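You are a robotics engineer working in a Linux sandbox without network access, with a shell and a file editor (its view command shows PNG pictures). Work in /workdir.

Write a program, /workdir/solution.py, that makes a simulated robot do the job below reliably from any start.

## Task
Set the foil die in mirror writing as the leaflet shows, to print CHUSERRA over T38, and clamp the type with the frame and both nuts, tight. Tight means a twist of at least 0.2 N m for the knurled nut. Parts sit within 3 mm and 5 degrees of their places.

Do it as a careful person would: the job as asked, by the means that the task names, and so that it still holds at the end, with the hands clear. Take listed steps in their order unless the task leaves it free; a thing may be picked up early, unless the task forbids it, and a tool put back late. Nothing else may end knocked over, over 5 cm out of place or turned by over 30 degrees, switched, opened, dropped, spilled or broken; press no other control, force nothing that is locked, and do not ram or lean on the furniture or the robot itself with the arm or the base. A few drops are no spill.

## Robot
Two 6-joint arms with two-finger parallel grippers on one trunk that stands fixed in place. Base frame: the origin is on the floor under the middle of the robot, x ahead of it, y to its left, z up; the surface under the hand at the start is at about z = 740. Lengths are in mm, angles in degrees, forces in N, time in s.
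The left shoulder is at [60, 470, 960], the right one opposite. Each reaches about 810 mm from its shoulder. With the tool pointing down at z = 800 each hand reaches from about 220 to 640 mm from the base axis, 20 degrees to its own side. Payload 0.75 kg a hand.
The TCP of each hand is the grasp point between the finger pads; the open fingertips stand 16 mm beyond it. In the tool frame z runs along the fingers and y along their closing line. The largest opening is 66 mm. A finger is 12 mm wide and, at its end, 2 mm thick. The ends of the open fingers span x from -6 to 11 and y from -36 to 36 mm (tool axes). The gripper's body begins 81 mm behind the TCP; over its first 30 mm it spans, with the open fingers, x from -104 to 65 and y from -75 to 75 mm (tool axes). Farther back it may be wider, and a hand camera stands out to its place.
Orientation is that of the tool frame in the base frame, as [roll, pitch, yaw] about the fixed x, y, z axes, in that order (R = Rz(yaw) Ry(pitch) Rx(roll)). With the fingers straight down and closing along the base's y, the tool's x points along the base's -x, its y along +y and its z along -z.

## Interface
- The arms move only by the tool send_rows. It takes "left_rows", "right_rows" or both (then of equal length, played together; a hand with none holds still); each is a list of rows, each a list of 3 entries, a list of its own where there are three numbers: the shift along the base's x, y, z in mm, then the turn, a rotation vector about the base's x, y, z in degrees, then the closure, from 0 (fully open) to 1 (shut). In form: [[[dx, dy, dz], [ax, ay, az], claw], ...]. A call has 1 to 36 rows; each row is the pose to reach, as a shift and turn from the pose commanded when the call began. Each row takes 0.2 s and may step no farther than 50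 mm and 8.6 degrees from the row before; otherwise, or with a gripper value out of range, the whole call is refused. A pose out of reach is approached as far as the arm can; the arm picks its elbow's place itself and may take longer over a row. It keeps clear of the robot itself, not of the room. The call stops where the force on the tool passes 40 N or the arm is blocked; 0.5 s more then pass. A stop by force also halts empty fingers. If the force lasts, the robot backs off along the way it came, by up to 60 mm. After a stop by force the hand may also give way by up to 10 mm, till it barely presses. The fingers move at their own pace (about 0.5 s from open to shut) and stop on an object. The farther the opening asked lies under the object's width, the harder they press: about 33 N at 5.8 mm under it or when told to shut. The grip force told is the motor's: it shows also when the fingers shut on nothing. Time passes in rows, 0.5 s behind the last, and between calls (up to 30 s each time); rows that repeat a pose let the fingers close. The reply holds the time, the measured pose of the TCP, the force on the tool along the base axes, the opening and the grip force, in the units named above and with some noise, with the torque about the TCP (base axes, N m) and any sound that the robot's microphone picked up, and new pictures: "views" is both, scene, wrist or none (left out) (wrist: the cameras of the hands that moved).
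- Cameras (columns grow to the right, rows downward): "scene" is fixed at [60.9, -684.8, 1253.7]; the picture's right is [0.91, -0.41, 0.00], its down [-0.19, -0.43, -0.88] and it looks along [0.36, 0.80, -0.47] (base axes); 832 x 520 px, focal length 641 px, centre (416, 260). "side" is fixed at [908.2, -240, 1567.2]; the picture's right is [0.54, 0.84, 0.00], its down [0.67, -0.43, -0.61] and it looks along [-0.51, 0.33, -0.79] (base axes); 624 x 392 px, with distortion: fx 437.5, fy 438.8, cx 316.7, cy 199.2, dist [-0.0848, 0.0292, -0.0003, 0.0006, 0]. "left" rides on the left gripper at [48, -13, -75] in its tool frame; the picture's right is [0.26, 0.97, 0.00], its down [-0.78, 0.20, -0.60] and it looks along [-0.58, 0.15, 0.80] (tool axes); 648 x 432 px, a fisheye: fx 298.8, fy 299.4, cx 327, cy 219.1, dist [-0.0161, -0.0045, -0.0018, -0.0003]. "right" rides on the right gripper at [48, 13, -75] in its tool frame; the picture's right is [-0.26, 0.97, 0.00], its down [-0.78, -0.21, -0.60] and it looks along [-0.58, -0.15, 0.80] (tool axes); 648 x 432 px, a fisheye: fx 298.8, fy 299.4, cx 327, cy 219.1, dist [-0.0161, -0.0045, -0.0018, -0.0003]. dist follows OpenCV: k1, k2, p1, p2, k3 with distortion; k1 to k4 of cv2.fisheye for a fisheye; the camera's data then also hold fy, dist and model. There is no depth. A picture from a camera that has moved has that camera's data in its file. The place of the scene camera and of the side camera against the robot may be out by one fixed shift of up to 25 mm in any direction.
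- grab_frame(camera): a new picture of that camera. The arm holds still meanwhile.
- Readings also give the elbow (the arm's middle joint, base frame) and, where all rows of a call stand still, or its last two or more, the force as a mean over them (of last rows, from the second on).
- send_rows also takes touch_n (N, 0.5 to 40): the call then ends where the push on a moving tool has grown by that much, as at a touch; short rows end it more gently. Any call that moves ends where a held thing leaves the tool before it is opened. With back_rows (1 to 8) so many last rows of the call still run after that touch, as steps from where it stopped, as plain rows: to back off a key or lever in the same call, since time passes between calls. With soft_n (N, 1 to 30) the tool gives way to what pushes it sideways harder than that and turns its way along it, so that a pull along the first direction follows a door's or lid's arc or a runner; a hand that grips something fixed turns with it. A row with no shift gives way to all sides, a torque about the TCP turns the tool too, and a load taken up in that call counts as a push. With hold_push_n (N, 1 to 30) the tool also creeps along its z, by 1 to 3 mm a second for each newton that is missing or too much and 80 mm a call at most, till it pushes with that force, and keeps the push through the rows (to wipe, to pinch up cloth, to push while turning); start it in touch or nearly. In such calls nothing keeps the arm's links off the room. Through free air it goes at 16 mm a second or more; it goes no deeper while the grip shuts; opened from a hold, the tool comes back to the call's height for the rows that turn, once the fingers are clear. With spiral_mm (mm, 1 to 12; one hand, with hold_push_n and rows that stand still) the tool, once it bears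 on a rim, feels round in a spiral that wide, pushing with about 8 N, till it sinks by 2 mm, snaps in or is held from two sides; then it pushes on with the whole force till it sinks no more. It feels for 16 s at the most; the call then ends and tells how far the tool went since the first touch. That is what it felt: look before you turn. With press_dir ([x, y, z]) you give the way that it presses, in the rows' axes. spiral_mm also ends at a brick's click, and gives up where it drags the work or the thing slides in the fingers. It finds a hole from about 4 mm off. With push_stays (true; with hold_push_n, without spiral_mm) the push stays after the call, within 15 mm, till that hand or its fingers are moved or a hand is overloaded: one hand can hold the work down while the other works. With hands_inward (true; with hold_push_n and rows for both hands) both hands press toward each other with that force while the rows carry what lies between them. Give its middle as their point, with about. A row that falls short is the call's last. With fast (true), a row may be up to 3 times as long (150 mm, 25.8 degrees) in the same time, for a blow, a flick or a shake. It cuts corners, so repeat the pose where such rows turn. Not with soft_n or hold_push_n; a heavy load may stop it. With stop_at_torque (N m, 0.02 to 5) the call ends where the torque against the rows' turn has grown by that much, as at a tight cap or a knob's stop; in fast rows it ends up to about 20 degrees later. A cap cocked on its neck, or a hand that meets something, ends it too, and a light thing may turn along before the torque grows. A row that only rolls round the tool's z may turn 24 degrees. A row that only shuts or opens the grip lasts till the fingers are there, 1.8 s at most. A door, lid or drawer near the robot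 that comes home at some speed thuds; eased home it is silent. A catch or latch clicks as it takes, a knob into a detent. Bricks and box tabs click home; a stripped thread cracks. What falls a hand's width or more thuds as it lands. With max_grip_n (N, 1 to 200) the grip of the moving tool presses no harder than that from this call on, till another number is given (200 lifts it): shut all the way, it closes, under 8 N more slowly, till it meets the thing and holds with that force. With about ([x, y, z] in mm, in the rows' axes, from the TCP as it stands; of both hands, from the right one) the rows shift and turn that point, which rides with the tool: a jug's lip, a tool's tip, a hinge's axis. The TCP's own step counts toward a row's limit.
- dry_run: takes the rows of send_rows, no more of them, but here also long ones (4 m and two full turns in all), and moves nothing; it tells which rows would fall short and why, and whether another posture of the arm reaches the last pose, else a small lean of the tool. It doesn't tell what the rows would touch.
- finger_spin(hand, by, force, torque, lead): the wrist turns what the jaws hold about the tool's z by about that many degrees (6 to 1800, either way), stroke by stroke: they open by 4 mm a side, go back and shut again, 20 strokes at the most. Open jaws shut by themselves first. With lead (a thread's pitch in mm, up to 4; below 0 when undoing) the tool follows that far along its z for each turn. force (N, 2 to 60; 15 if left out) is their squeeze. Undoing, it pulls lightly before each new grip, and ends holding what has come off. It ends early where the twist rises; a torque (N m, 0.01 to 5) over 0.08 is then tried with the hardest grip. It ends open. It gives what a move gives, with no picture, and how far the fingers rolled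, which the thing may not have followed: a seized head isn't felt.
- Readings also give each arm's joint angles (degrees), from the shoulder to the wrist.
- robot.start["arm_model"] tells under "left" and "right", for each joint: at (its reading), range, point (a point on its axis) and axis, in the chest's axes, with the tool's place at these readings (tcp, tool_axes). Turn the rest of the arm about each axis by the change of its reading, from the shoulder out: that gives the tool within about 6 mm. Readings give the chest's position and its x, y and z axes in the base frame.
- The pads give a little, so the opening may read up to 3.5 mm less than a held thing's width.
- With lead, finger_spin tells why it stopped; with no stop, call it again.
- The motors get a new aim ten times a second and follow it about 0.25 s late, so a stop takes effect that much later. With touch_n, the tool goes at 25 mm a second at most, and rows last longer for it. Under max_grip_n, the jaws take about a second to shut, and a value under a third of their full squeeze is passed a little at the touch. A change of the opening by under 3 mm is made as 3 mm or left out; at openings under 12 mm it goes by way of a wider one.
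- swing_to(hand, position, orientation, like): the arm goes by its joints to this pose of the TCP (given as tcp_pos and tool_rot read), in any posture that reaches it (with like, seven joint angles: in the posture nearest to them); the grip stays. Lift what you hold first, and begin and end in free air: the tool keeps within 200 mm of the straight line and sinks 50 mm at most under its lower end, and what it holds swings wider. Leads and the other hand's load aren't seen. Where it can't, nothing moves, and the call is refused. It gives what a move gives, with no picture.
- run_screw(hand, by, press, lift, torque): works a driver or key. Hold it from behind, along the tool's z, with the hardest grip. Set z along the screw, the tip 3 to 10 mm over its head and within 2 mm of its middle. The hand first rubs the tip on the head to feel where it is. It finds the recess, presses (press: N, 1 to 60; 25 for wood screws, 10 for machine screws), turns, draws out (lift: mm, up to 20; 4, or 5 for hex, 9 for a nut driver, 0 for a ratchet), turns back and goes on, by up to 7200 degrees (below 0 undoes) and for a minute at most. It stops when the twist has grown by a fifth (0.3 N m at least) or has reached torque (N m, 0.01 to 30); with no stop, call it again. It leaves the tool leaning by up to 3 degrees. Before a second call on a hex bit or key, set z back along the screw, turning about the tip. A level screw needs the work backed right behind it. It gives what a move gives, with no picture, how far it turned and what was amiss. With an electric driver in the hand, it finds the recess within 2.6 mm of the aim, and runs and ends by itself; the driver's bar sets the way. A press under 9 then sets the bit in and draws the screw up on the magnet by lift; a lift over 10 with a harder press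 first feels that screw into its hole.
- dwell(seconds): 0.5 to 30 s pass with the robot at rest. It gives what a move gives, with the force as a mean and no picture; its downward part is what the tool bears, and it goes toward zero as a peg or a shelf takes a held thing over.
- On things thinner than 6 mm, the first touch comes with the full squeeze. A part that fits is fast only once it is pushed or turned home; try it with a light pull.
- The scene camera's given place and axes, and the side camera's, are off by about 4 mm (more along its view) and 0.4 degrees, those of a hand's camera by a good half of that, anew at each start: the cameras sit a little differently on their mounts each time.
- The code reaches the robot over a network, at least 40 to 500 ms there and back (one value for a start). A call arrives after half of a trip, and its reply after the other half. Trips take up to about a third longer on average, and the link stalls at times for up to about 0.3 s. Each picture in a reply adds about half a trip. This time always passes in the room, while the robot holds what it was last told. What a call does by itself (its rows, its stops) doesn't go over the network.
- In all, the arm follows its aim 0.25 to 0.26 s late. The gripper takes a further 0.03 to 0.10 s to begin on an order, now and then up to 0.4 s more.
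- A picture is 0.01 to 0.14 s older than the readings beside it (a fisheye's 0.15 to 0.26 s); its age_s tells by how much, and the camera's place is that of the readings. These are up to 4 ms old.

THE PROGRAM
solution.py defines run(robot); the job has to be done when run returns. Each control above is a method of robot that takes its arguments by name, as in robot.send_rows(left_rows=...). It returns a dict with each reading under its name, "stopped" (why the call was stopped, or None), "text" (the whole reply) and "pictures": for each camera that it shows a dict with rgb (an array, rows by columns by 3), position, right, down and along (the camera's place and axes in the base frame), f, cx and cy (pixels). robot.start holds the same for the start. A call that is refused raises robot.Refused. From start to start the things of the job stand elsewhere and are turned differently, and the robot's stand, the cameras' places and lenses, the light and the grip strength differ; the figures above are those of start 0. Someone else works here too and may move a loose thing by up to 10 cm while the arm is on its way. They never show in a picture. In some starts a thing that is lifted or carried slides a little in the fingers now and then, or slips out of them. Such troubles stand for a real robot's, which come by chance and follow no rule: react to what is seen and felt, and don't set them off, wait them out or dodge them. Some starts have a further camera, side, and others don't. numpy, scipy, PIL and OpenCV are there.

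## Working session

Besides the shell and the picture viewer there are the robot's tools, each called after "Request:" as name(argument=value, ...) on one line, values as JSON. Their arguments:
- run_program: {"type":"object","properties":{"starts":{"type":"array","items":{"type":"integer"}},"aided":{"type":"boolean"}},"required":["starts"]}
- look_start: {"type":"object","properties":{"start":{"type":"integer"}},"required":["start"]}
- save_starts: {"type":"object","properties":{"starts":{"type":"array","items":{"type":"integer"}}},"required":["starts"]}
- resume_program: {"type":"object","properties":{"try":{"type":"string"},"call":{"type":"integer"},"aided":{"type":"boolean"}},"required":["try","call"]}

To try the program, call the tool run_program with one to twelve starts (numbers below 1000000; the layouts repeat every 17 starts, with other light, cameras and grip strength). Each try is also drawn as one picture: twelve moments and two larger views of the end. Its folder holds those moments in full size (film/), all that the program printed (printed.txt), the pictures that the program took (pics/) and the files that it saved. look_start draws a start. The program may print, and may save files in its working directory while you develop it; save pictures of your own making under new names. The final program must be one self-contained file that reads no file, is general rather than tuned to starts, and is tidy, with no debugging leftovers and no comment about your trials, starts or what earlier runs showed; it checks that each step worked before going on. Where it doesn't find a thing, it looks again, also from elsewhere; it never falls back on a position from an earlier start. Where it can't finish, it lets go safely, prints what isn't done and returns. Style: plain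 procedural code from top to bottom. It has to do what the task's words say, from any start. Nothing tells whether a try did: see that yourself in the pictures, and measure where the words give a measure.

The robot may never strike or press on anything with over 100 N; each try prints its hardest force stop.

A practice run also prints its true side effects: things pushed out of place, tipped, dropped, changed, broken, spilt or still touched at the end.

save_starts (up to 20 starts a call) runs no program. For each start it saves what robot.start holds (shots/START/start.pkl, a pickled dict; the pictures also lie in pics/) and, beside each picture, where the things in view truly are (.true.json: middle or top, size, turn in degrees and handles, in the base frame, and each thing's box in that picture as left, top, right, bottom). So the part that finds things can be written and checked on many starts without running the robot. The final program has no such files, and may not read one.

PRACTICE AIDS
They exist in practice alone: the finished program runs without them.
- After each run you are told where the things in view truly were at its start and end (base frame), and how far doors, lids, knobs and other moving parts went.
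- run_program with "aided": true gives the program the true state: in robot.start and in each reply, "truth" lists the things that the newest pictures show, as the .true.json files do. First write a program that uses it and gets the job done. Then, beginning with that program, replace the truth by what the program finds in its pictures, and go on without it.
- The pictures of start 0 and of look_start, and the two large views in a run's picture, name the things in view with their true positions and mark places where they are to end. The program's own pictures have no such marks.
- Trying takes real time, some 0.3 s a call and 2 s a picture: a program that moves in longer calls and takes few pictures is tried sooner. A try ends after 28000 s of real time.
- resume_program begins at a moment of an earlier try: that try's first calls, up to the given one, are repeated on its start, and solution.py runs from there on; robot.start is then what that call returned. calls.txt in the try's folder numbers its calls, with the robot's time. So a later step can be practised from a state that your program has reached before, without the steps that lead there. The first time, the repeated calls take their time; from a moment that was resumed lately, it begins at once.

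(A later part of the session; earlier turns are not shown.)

```bash
cd /workdir && ls && wc -l p/*.py
```

```text
armfit.py
both.sh
build.sh
cams13.pkl
cams13_1.0.pkl
cams13_2.2.pkl
d2.py
dev.py
dims.py
exp
mont.py
p
p_old3
p_old5
pics
plot.py
runs
shots
solution.py
src
start0
sub.py
t.py
tcal.py
tcam.py
tfin.py
tfin2.py
tfind.py
tgl.py
tgl2.py
tlag.py
tmod.py
tmod2.py
tr.sh
tsurv.py
tsv.py
tt.sh
v
   31 p/00_head.py
   77 p/10_geometry.py
   65 p/20_arm.py
  122 p/30_motion.py
  105 p/40_camera.py
  138 p/45_shapes.py
   89 p/50_edges.py
  264 p/55_find.py
  128 p/60_calibrate.py
  124 p/62_room.py
   94 p/65_plan.py
  107 p/70_look.py
  127 p/75_handle.py
  123 p/80_holder.py
   82 p/82_seat.py
   63 p/84_clamp.py
   71 p/90_job.py
 1810 total
```

```bash
cd /workdir && cat p/00_head.py p/10_geometry.py p/20_arm.py
```

```text
"""Sets CHUSERRA over T38 in the type holder, then clamps the type with the frame and both nuts.

Lengths are in mm and angles in degrees. A pose is a 4 x 4 matrix in the base frame; most helpers also take stacks of them.
"""
import cv2
import numpy as np
from scipy.optimize import least_squares
from scipy.spatial.transform import Rotation

TABLE = 740.0
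MAT = TABLE + 8


class Record:
    """Holds named values."""

    def __init__(self, **values):
        vars(self).update(values)


class Mishap(Exception):
    """Raised when a step did not work and has to be tried anew."""


class Unfinished(Exception):
    """Raised when the job cannot be taken any further."""


S = Record()  # what the robot knows during one run


# ---------------------------------------------------------------- geometry

X, Y, Z = 0, 1, 2


def turn(axis, angle):
    angle = np.radians(angle)
    pose = np.tile(np.eye(4), np.shape(angle) + (1, 1))
    a, b = (axis + 1) % 3, (axis + 2) % 3
    pose[..., a, a] = pose[..., b, b] = np.cos(angle)
    pose[..., b, a] = np.sin(angle)
    pose[..., a, b] = -np.sin(angle)
    return pose


def shift(x, y, z):
    place = np.stack(np.broadcast_arrays(x, y, z), -1)
    pose = np.tile(np.eye(4), place.shape[:-1] + (1, 1))
    pose[..., :3, 3] = place
    return pose


def placed(pose, place):
    """The same orientation at another place."""
    pose = pose + 0 * shift(*np.moveaxis(place, -1, 0))
    pose[..., :3, 3] = place
    return pose


def nudged(pose, step):
    """Turns a pose about its origin by the rotation vector step[:3] and shifts it by step[3:]."""
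    moved = pose.copy()
    moved[:3, :3] = cv2.Rodrigues(np.radians(step[:3]))[0] @ pose[:3, :3]
    moved[:3, 3] += step[3:]
    return moved


def difference(pose, origin):
    """The step that nudges origin to pose."""
    spin = Rotation.from_matrix(pose[..., :3, :3] @ np.swapaxes(origin[..., :3, :3], -1, -2))
    return np.concatenate([spin.as_rotvec(degrees=True), pose[..., :3, 3] - origin[..., :3, 3]], -1)


def apply(pose, points):
    return points @ np.swapaxes(pose[..., :3, :3], -1, -2) + pose[..., None, :3, 3]


def norm(vectors):
    return np.linalg.norm(vectors, axis=-1)


def unit(vectors):
    return vectors / np.maximum(norm(vectors), 1e-9)[..., None]


def heading(pose):
    return np.degrees(np.arctan2(pose[..., 1, 0], pose[..., 0, 0]))


def lean(pose):
    return np.degrees(np.arccos(np.clip(pose[..., 2, 2], -1, 1)))


def grid(*axes):
    """All combinations of the given values, as one flat array for each axis."""
    return [values.ravel() for values in np.meshgrid(*axes, indexing="ij")]


def best_of(entries, default=None):
    """The entry whose first item is the highest."""
    return max(entries, key=lambda entry: entry[0], default=default)


inverse = np.linalg.inv
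DOWN = turn(Y, 180)


# ---------------------------------------------------------------- arm kinematics

UPPER_ARM = np.array([59.55, 0, 300])
FOREARM = 300.0
HAND = 199.75


def forward(arm, q):
    q = np.moveaxis(q, -1, 0)
    return (shift(*arm.shoulder) @ turn(Z, -arm.side * q[0]) @ turn(Y, q[1]) @ shift(*UPPER_ARM)
            @ turn(Y, q[2] - 90) @ shift(FOREARM, 0, 0) @ turn(X, -arm.side * q[3]) @ turn(Y, q[4])
            @ turn(X, -arm.side * q[5]) @ shift(HAND, 0, 0) @ turn(Y, 90))


def wrist(arm, tool):
    """The wrist centre as seen from the shoulder."""
    return tool[..., :3, 3] - HAND * tool[..., :3, 2] - arm.shoulder


def backward(arm, tool):
    centre, upper = wrist(arm, tool), norm(UPPER_ARM)
    span = np.minimum(norm(centre), upper + FOREARM - 1e-6)
    bend = np.arctan2(UPPER_ARM[0], UPPER_ARM[2])
    waist = np.degrees(np.arctan2(centre[..., 1], centre[..., 0]))
    shoulder = np.degrees(np.arctan2(norm(centre[..., :2]), centre[..., 2]) - bend
                          - np.arccos(np.clip((upper**2 + span**2 - FOREARM**2) / (2 * upper * span), -1, 1)))
    elbow = 180 + np.degrees(bend - np.arccos((upper**2 + FOREARM**2 - span**2) / (2 * upper * FOREARM)))
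    rest = turn(Y, 90 - shoulder - elbow) @ turn(Z, -waist) @ tool @ turn(Y, -90)
    roll = np.degrees(np.arctan2(rest[..., 1, 0], -rest[..., 2, 0]))
    pitch = np.degrees(np.arccos(np.clip(rest[..., 0, 0], -1, 1)))
    spin = np.degrees(np.arctan2(rest[..., 0, 1], rest[..., 0, 2]))
    return np.stack([-arm.side * waist, shoulder, elbow, -arm.side * roll, pitch, -arm.side * spin], -1)


def leverage(arm, q):
    """How far out the wrist is, from -1 (folded) to 1 (stretched); the joints sag in step with it."""
    out = (UPPER_ARM[0] * np.cos(np.radians(q[..., 1])) + UPPER_ARM[2] * np.sin(np.radians(q[..., 1]))
           + FOREARM * np.sin(np.radians(q[..., 1] + q[..., 2])))
    return out / 150 - 3


def true_pose(arm, q):
    """Where the tool really is at these readings: the joints and the shoulder's place are off by the arm's errors."""
    return shift(*arm.error[6:]) @ forward(arm, q + arm.error[:6])


def joints_for(arm, tool):
    """The joint readings at which the tool truly has this pose."""
    return backward(arm, shift(*-arm.error[6:]) @ tool) - arm.error[:6]


def read_joints(arm):
    pose = shift(*S.reply[arm.name + "_tcp_pos"])
    pose[:3, :3] = Rotation.from_euler("xyz", S.reply[arm.name + "_tool_rot"], degrees=True).as_matrix()
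    return backward(arm, pose)


def tool_pose(arm):
    return true_pose(arm, read_joints(arm))


def opening(arm):
    return S.reply[arm.name + "_grip_width"]
```

```bash
cd /workdir && cat p/30_motion.py p/40_camera.py p/45_shapes.py
```

```text
# ---------------------------------------------------------------- motion

WIDEST = 66.0
REACH = 578.0  # from the shoulder to the wrist
UP = np.array([0, 0, 1.0])


def lag(arm, q):
    """How far the soft joints rest from their aim when they arrive in their present directions."""
    out = leverage(arm, q)
    sag = np.array([0, 1.19 + 0.54 * out, 0.44 + 0.1 * out, 0, -0.07, 0])
    friction = np.array([0.15, 1.08 + 0.24 * out, 0.43, 0.17, 0.26, 0.15])
    return sag - arm.direction * friction + arm.bias[(arm.direction > 0).astype(int), np.arange(6)]


def restart(arm):
    """Takes the arm's present pose as the one that it was sent to."""
    arm.aim = arm.farthest = read_joints(arm)
    arm.goal = tool_pose(arm)


def play(arm, aims, **options):
    """Sends joint aims as rows, in as many calls as the limits ask for."""
    rows = [arm.aim]
    for aim in aims:
        step = difference(forward(arm, aim), forward(arm, rows[-1]))
        parts = int(max(norm(step[:3]) / 7.8, norm(step[3:]) / 44, np.abs(aim - rows[-1]).max() / 12)) + 1
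        rows += list(np.linspace(rows[-1], aim, parts + 1)[1:])
    rows = np.array(rows[1:])
    while len(rows):
        steps = difference(forward(arm, rows[:36]), forward(arm, arm.aim))
        count = int(np.cumprod(norm(steps[:, :3]) < 165).sum())
        message = [[step[3:].tolist(), step[:3].tolist(), arm.closure] for step in steps[:count]]
        S.reply = S.robot.send_rows(**{arm.name + "_rows": message}, **(options if count == len(rows) else {}))
        arm.aim, rows = rows[count - 1], rows[count:]
        if S.reply["stopped"] or "out of reach" in S.reply["text"]:
            restart(arm)
            arm.astray = True
            raise Mishap(S.reply["stopped"] or "a pose is out of reach")


def follow(arm, path, **options):
    """Leads the joints along a path, aiming ahead of them by their lag."""
    aims = []
    for q in path:
        arm.direction = np.where(np.abs(q - arm.farthest) > 0.15, np.sign(q - arm.farthest), arm.direction)
        arm.farthest = np.where((q - arm.farthest) * arm.direction > 0, q, arm.farthest)
        aims.append(q - lag(arm, q))
    arm.goal = true_pose(arm, path[-1])
    play(arm, aims + aims[-1:], **options)


def eased(share):
    share = np.clip(share, 0, 1)
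    return share**2 * (3 - 2 * share)


def line(arm, start, end, pace):
    """Joint path of a straight move between two tool poses, at pace mm a row and slow at both ends."""
    step = difference(end, start)
    count = int(max(norm(step[3:]) / pace, norm(step[:3]) / min(pace, 5))) + 3
    return joints_for(arm, np.array([nudged(start, step * share) for share in eased(np.arange(1, count + 1) / count)]))


def move(arm, *poses, pace=4, **options):
    """Goes straight from one tool pose to the next."""
    follow(arm, np.concatenate([line(arm, start, end, pace) for start, end in zip((arm.goal,) + poses, poses)]), **options)


def sweep(arm, start, end):
    """Joint path between two tool poses that turns the wrist the way its joints allow and keeps the height between theirs."""
    first, last = joints_for(arm, start), joints_for(arm, end)
    count = int(max(norm(end[:3, 3] - start[:3, 3]) / 28, np.abs(last - first).max() / 6)) + 2
    share = np.arange(1, count + 1)[:, None] / count
    share = (share + eased(share)) / 2
    poses = true_pose(arm, first + (last - first) * share)
    poses[:, 2, 3] = start[2, 3] + (end[2, 3] - start[2, 3]) * share[:, 0]
    return joints_for(arm, within_reach(arm, poses, REACH + 10))


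def within_reach(arm, poses, reach):
    """Tool poses drawn towards the shoulder, where they lie too far from it."""
    x, y, z = np.moveaxis(wrist(arm, poses) - arm.error[6:], -1, 0)
    share = np.minimum(np.sqrt(reach**2 - z**2) / np.hypot(x, y) - 1, 0)
    return shift(x * share, y * share, 0) @ poses


def land(arm, pose, tolerance, way=-UP, loop=0.7, **options):
    """Brings the tool to rest at a pose. The joints stick when they start from rest, so each try comes in anew along
    the given way, with a loop of some degrees for the joints that would hardly turn, and is corrected by the last miss.
    """
    q = joints_for(arm, pose)
    back = joints_for(arm, shift(*-10 * way) @ pose) - q
    aside = np.where(np.abs(back) > 0.1, np.sign(back), -arm.direction) * np.maximum(loop - np.abs(back), 0)
    share = np.arange(1, 11)[:, None] / 10
    arrival = q + back * (1 - eased((share - 0.2) / 0.8)) + aside * (1 - eased(share * 2))
    for _ in range(6):
        follow(arm, np.r_[line(arm, arm.goal, true_pose(arm, q + back + aside), 8), arrival], **options)
        arm.bias[(arm.direction > 0).astype(int), np.arange(6)] += np.clip(0.6 * (read_joints(arm) - q), -0.4, 0.4)
        if norm(tool_pose(arm)[:3, 3] - pose[:3, 3]) < tolerance:
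            break


def anchor(arm, pose):
    """Swings the motors' aim to a pose in free air, so that it is exactly known again."""
    q = joints_for(arm, pose)
    aim = forward(arm, q)
    angles = Rotation.from_matrix(aim[:3, :3]).as_euler("xyz", degrees=True)
    S.reply = S.robot.swing_to(hand=arm.name, position=aim[:3, 3].tolist(), orientation=angles.tolist(), like=np.insert(q, 2, 0).tolist())
    restart(arm)
    arm.aim, arm.astray = q, False


def set_jaws(arm, width):
    """Opens or shuts the fingers. Tells the opening that they then have."""
    closure = float(np.clip(1 - width / WIDEST, 0, 1))
    if closure != arm.closure:
        arm.closure = closure
        play(arm, [arm.aim] * 2)
    return opening(arm)


# ---------------------------------------------------------------- pictures

# A finger as convex pieces; x and z in the tool frame, y from the middle of the jaws when they are shut.
FINGER = [np.array([(x, y, z) for x, z, *across in piece for y in across]) for piece in (
    [(6, 16.4, 0.2, 2.5), (-3.4, 16.4, 0.2, 2.5), (17, -37, 5.5, 26), (-22, -37, 5.5, 26)],
    [(17, -37, 5.5, 26), (23.6, -44, 6.2, 28), (26, -51, 6.8, 30), (22, -58, 7.4, 30), (-28, -56, 7, 28), (-22, -37, 5.5, 26)],
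    [(17, -58, 7.5, 31), (17, -80, 9, 31), (-21, -58, 7.5, 31), (-21, -80, 9, 31)])]


def on_both_fingers(points, width):
    return [(points + [0, width / 2, 0]) * [1, side, 1] for side in (1, -1)]


def bent(angle, lens):
    square = angle * angle
    return 1 + square * (lens[0] + square * (lens[1] + square * (lens[2] + square * lens[3])))


def pixels(view, local):
    """Where points given in the camera's own axes show in its fisheye picture."""
    radius = np.hypot(local[..., 0], local[..., 1]) + 1e-9
    angle = np.arctan2(radius, local[..., 2])
    return local[..., :2] * (angle * bent(angle, view.lens) / radius)[..., None] * view.focal + view.centre


def project(view, points):
    return pixels(view, (points - view.pose[:3, 3]) @ view.pose[:3, :3])


def rays(view, spots):
    flat = (spots - view.centre) / view.focal
    angle = norm(flat)
    for _ in range(5):
        angle = norm(flat) / bent(angle, view.lens)
    return np.concatenate([unit(flat) * np.sin(angle)[..., None], np.cos(angle)[..., None]], -1) @ view.pose[:3, :3].T


def at_height(view, spots, height):
    ray = rays(view, spots)
    return view.pose[:3, 3] + ray * ((height - view.pose[2, 3]) / np.minimum(ray[..., 2], -0.05))[..., None]


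def sample(image, spots):
    """The picture's values at any array of pixel positions; zero outside it."""
    flat = spots.reshape(-1, 2).astype(np.float32)
    padded = np.resize(flat, (len(flat) // 1024 + 1, 1024, 2))
    values = cv2.remap(image, padded, None, cv2.INTER_LINEAR)
    return values.reshape((-1,) + image.shape[2:])[:len(flat)].reshape(spots.shape[:-1] + image.shape[2:])


def outline(view, points):
    """The outline of a convex body in the picture."""
    sight = points - view.pose[:3, 3]
    axis = unit(unit(sight).mean(0))
    across = np.linalg.svd(axis[None])[2][1:]
    corners = points[cv2.convexHull((sight @ across.T / (sight @ axis)[:, None]).astype(np.float32), returnPoints=False).ravel()]
    return project(view, np.linspace(corners, np.roll(corners, -1, 0), 8, endpoint=False, axis=1).reshape(-1, 3))


def painted(view, bodies, grow=0):
    """Mask of the pixels that convex bodies cover."""
    mask = np.zeros(view.rgb.shape[:2], np.uint8)
    for body in bodies:
        cv2.fillPoly(mask, [np.round(outline(view, body) * 8).astype(np.int32)], 1, shift=3)
    return cv2.dilate(mask, cv2.getStructuringElement(cv2.MORPH_ELLIPSE, (2 * grow + 1,) * 2)) > 0


def clear_of_fingers(view, margin):
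    tool = view.pose @ inverse(view.arm.mount)
    fingers = [apply(tool, side) for piece in FINGER for side in on_both_fingers(piece, view.opening)]
    rows, columns = np.indices(view.rgb.shape[:2])
    inside = np.hypot(columns - view.centre[0], rows - view.centre[1]) < 1.05 * view.focal[0]
    return (inside & ~painted(view, fingers, margin)).astype(np.float32)


def given_pose(picture):
    pose = shift(*picture["position"])
    pose[:3, :3] = Rotation.from_matrix(np.array([picture["right"], picture["down"], picture["along"]]).T).as_matrix()
    return pose


def new_view(arm, margin=3):
    """The hand camera's picture in the last reply, with its colours sorted out."""
    picture = S.reply["pictures"][arm.name]
    q = read_joints(arm)
    view = Record(arm=arm, q=q, opening=opening(arm), pose=true_pose(arm, q) @ arm.mount, rgb=picture["rgb"],
                  focal=np.array([picture["f"], picture["fy"]]), centre=np.array([picture["cx"], picture["cy"]]),
                  lens=picture["dist"])
    view.clear = clear_of_fingers(view, margin)
    smooth = cv2.GaussianBlur(view.rgb.astype(np.float32), (0, 0), 0.8)
    red, green, blue = np.moveaxis(np.log(smooth + 6), -1, 0)
    blue, yellow, view.bright = blue - red, green - (blue + red) / 2, smooth.mean(-1)
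    view.light = (view.rgb.astype(np.float32) / 255) ** 2.2
    lit = (view.clear > 0) & (view.bright > 40)
    counts, levels = np.histogram(blue[lit], np.arange(-0.1, 0.9, 0.02))
    counts = np.convolve(counts, np.ones(3), "same")
    mat = lit & (blue > levels[np.flatnonzero(counts >= counts.max() / 4)[-1]] - 0.08)
    if mat.sum() > 4000 and np.median(blue[mat]) > arm.mat_colour[0] - 0.12:
        arm.mat_colour = np.median(blue[mat]), np.median(yellow[mat])
    view.blue, yellow = blue - arm.mat_colour[0], yellow - arm.mat_colour[1]
    view.brass = np.clip((yellow - 0.085 - np.clip(view.bright - 200, 0, 30) / 700) / 0.04, -1, 1)
    view.steel = np.clip(np.minimum(-view.blue - 0.12, 0.43 + view.blue - 2 * yellow) / 0.05, -1, 1) * lit
    return view


# ---------------------------------------------------------------- shapes of the things

MAT_SIZE = np.array([236.0, 640.0])
WIDTHS = dict(zip("CHUSERAT386BO", (14, 16, 15, 12, 13, 14, 15, 14, 12, 13, 13, 14, 15)))
TYPE_HEIGHT, FACE_HEIGHT, FOOT_HEIGHT = 28.0, 26.5, 8.0
HOLDER_TOP, POCKET_FLOOR, STUD_TOP, STUD_X, ROW_Y = 20.0, 13.0, 40.0, 75.0, 18.0

# The faces of the type from above, one digit of brightness for each square mm.
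FACES = {"CHUSERA": """
.............. 1111111..111111. ..111...111111. ....1111...1 111111111111. 1......111111. 1..111333111133
.3567777631... 1577776226777751 167773.26788761 .267777752.. 1578777777763 ...13677777773 .....27872...11
178644579962.. .36997311379963. .27831..279972. .4986456883. .68655579974. ..15996559983. .....49995....1
184....169971. ..4996....6994.. ..67.....6996.. .494...1697. .661...6996.. ..2896..28971. ....1699871...1
173.....28994. ..4996....6994.. ..67.....6996.. .371...16981 .44....6996.. ..4995..28971. ....2898573...1
.2.......6997. ..4996....6994.. ..671....6996.. ..1..1368983 .1121..6995.. ..4995..28971. ....4997275...1
.........59981 ..499611116994.. ..671....6996.. ..136789997. ..164.16995.. ..2896..28971. ....6995.571..1
.........49983 ..499877778994.. ..671....6996.. .2689999973. ..178778995.. ..16984248971. ...28992.283..1
.........59983 ..599755558994.. ..671....6996.. 1699998752.. ..177568995.. ...1699889971. ...499821275..1
.........59981 ..4996....6994.. ..671....6996.. 49997531.... ..163..6995.. ....599538971. ...6998888971.1
141......6997. ..4996....6994.. ..571....6995.. 49962....141 12.2...6995.. ...3897118971. ..28995334583.1
471.....28994. ..4996....6994.. ..482...17994.. 4994.....383 461....6995.. ..17994.28971. ..49971...175.1
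483....169961. ..4996....6994.. ..2861.159982.. 1895....1584 482....6995.. ..49971.28971. .17995.....571.
388644579861.. .269972..379952. ...488779984... .48864457884 486554579973. .38983.148973. .489961...15851
.356677652.... 1678876226787751 ....3677752.... ..2577776641 3788878888871 37775..3777761 1677773...46763
.............. 1111111..111111. ......111...... ............ 111111111111. .111.......11. ..............1""", "T386BO": """
.1111111111111 .....1111... ............. ............. .............. .......11......
16877777777763 ..146777763. ..136777641.. .146777531... ...35677777751 ...146676642...
18755799755683 .1689855696. .16897479861. .2886579862.. ..48986689963. ..268865689741.
173..5996..273 .49994..286. .38983.38984. .286..169961. .17995.17994.. .279841.138983.
172..4996..161 .59982...54. .59982.28995. .163...38994. .28983.17994.. .59961....59961
.2...4996...2. .49993...... .49982.28994. .......18996. .17993.17994.. .7994.....39983
.....5996..... .16997321... .27995259972. ...3454489981 ..4896237994.. 18983.....28994
.....5996..... ..3799874... ..379888973.. .168988899981 ..2699889994.. 38983.....28994
.....5996..... .26897552... .16896359862. .599952279983 .27986448993.. 38983.....28994
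.....5996..... 179972...... .59971.17995. 189971..79981 .6996..17983.. 38983.....28994
.....5996..... 38995.....1. 17996...79971 18997..179971 17994..17993.. 17994.....39983
.....5996..... 38995....361 17996...69971 18997..28995. 17994...7993.. .5995.....59961
.....5996..... 179972...583 .69971.17996. .69981.49982. .6995..17994.. .38983...27983.
...13699731... .37997445881 .27996469972. .3899548984.. .379854589952. ..489743479841.
...37788873... ..246777765. ..256777652.. ..25787762... ..257777777751 ...367777753...
....111111.... .....1111... .....111..... ....1111..... .....111111111 .....13331....."""}
GLYPHS = {glyph: cv2.resize(np.float32([list(row) for row in rows.replace(".", "0").split()[index::len(glyphs)]]), None,
                            fx=4, fy=4, interpolation=cv2.INTER_CUBIC)[2:-2, 2:-2]
          for glyphs, rows in FACES.items() for index, glyph in enumerate(glyphs)}


def ring(corners):
    corners = np.array(corners, float)
    return np.stack([corners, np.roll(corners, -1, 0)], 1)


def rectangle(x, y0, y1, z):
    return ring([(-x, y0, z), (x, y0, z), (x, y1, z), (-x, y1, z)])


def circle(x, z, radius, count=16):
    angle = np.arange(count) * 2 * np.pi / count
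    return ring(np.c_[x + radius * np.cos(angle), radius * np.sin(angle), np.full(count, z)])


def prism(lower, upper):
    return np.concatenate([lower, upper, np.stack([lower[:, 0], upper[:, 0]], 1)])


def block(x, y0, y1, z0, z1):
    return prism(rectangle(x, y0, y1, z0), rectangle(x, y0, y1, z1))


def new_shape(edges, boxes, spacing):
    """A shape has points along its edges, to be looked for in pictures, and boxes (x0, y0, z0, x1, y1, z1) that hide things."""
    edges = np.concatenate(edges)
    span = edges[:, 1] - edges[:, 0]
    counts = np.maximum(norm(span) // spacing, 1).astype(int)
    which = np.repeat(np.arange(len(edges)), counts)
    share = np.concatenate([np.arange(1, count + 1) / (count + 1) for count in counts])
    return Record(points=edges[which, 0] + span[which] * share[:, None], along=unit(span)[which], which=which,
                  boxes=np.sort(np.reshape(boxes, (-1, 2, 3)).astype(float), 1))


def type_shape(glyph):
    """The edges of a type's body and, where it is known, of its glyph, which outshine those round the face."""
    x = WIDTHS.get(glyph, 14) / 2
    profile = [(12, 0), (12, FOOT_HEIGHT), (8, FOOT_HEIGHT), (8, FACE_HEIGHT)]
    profile += [(-y, z) for y, z in profile[::-1]]
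    edges = [prism(*(ring([(side, y, z) for y, z in profile]) for side in (-x, x)))]
    if glyph:
        edges = [edges[0][edges[0][..., 2].min(1) < FACE_HEIGHT]]
        fine = cv2.resize(GLYPHS[glyph], None, fx=4, fy=4, interpolation=cv2.INTER_CUBIC)
        for contour in cv2.findContours(np.uint8(fine > 4.5), cv2.RETR_LIST, cv2.CHAIN_APPROX_NONE)[0]:
            corners = (contour[::20, 0] - np.array(fine.shape[::-1]) / 2 + 0.5) * [1, -1] / 16
            edges.append(ring(np.c_[corners, np.full(len(corners), TYPE_HEIGHT - 0.3)]))
    return new_shape(edges, [(-x, -12, 0, x, 12, FOOT_HEIGHT), (-x, -8, 0, x, 8, FACE_HEIGHT)], 1.6)


def plate_boxes(x, y, long_x, short_x, near, far, z0, z1):
    """The boxes that make up a plate with a long and a short opening."""
    return ([(-x, y0, z0, x, y1, z1) for y0, y1 in ((far, y), (-near, near), (-y, -far))]
            + [(side * end, 0, z0, side * x, row * y, z1) for side in (1, -1) for end, row in ((long_x, 1), (short_x, -1))])


MAT_SHAPE = new_shape([block(118, -320, 320, TABLE - MAT, 0)], [(-118, -320, TABLE - MAT, 118, 320, 0)], 8)
HOLDER_SHAPE = new_shape(
    [block(92.3, -40, 40, 0, HOLDER_TOP), block(59, 5.4, 30.6, POCKET_FLOOR, HOLDER_TOP),
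     block(20.5, -30.6, -5.4, POCKET_FLOOR, HOLDER_TOP)],
    plate_boxes(92.3, 40, 59, 20.5, 5.4, 30.6, 0, HOLDER_TOP) + [(-92.3, -40, 0, 92.3, 40, POCKET_FLOOR)]
    + [(x - 4, -4, 0, x + 4, 4, STUD_TOP) for x in (-STUD_X, STUD_X)], 3)
FRAME_SHAPE = new_shape(
    [block(90, -30, 30, 0, 8), block(59.7, 9.2, 26.8, 0, 8), block(21.3, -26.8, -9.2, 0, 8),
     circle(STUD_X, 8, 4.6), circle(-STUD_X, 8, 4.6)], plate_boxes(90, 30, 59.7, 21.3, 9.2, 26.8, 0, 8), 3)
NUT_SHAPE = new_shape([circle(0, 10, 13, 32), circle(0, 0, 13, 32), circle(0, 10, 4)],
                      [(-x, -y, 0, x, y, 10) for x, y in ((12.4, 3.4), (11.1, 6.4), (9.1, 9.1), (6.4, 11.1), (3.4, 12.4))], 3)
TYPE_SHAPES = {glyph: type_shape(glyph) for glyph in [*WIDTHS, None]}


def type_skin():
    """Patches of a type's surface: their middles, and their normals as long as their areas."""
    patches = []
    for low, high in np.array([[(-7, -12, 0), (7, 12, FOOT_HEIGHT)], [(-7, -8, FOOT_HEIGHT), (7, 8, TYPE_HEIGHT - 0.5)]]):
        for axis in np.eye(3):
            cells = np.maximum(np.round((high - low) * (1 - axis) / 4), 1)
            middles = np.stack(grid(*[(np.arange(count) + 0.5) / count for count in cells]), 1)
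            area = np.prod(((high - low) / cells)[axis == 0])
            patches += [np.r_[low + (high - low) * (middle + axis * side / 2), axis * side * area] for middle in middles for side in (-1, 1)]
    patches = np.array(patches)
    return patches[(np.abs(patches[:, 2] - FOOT_HEIGHT) > 0.1) | (np.abs(patches[:, 1]) > 8)]


def nut_skin():
    patches = []
    for x, y, _ in circle(0, 0, 1)[:, 0]:
        patches += [(13 * x, 13 * y, z, 17 * x, 17 * y, 0) for z in (1.7, 5, 8.3)]
        patches += [(radius * x, radius * y, 10, 0, 0, 1.2 * radius) for radius in (5.5, 8.5, 11.5)]
    return np.array(patches)


SKINS = {"type": type_skin(), "nut": nut_skin()}
```

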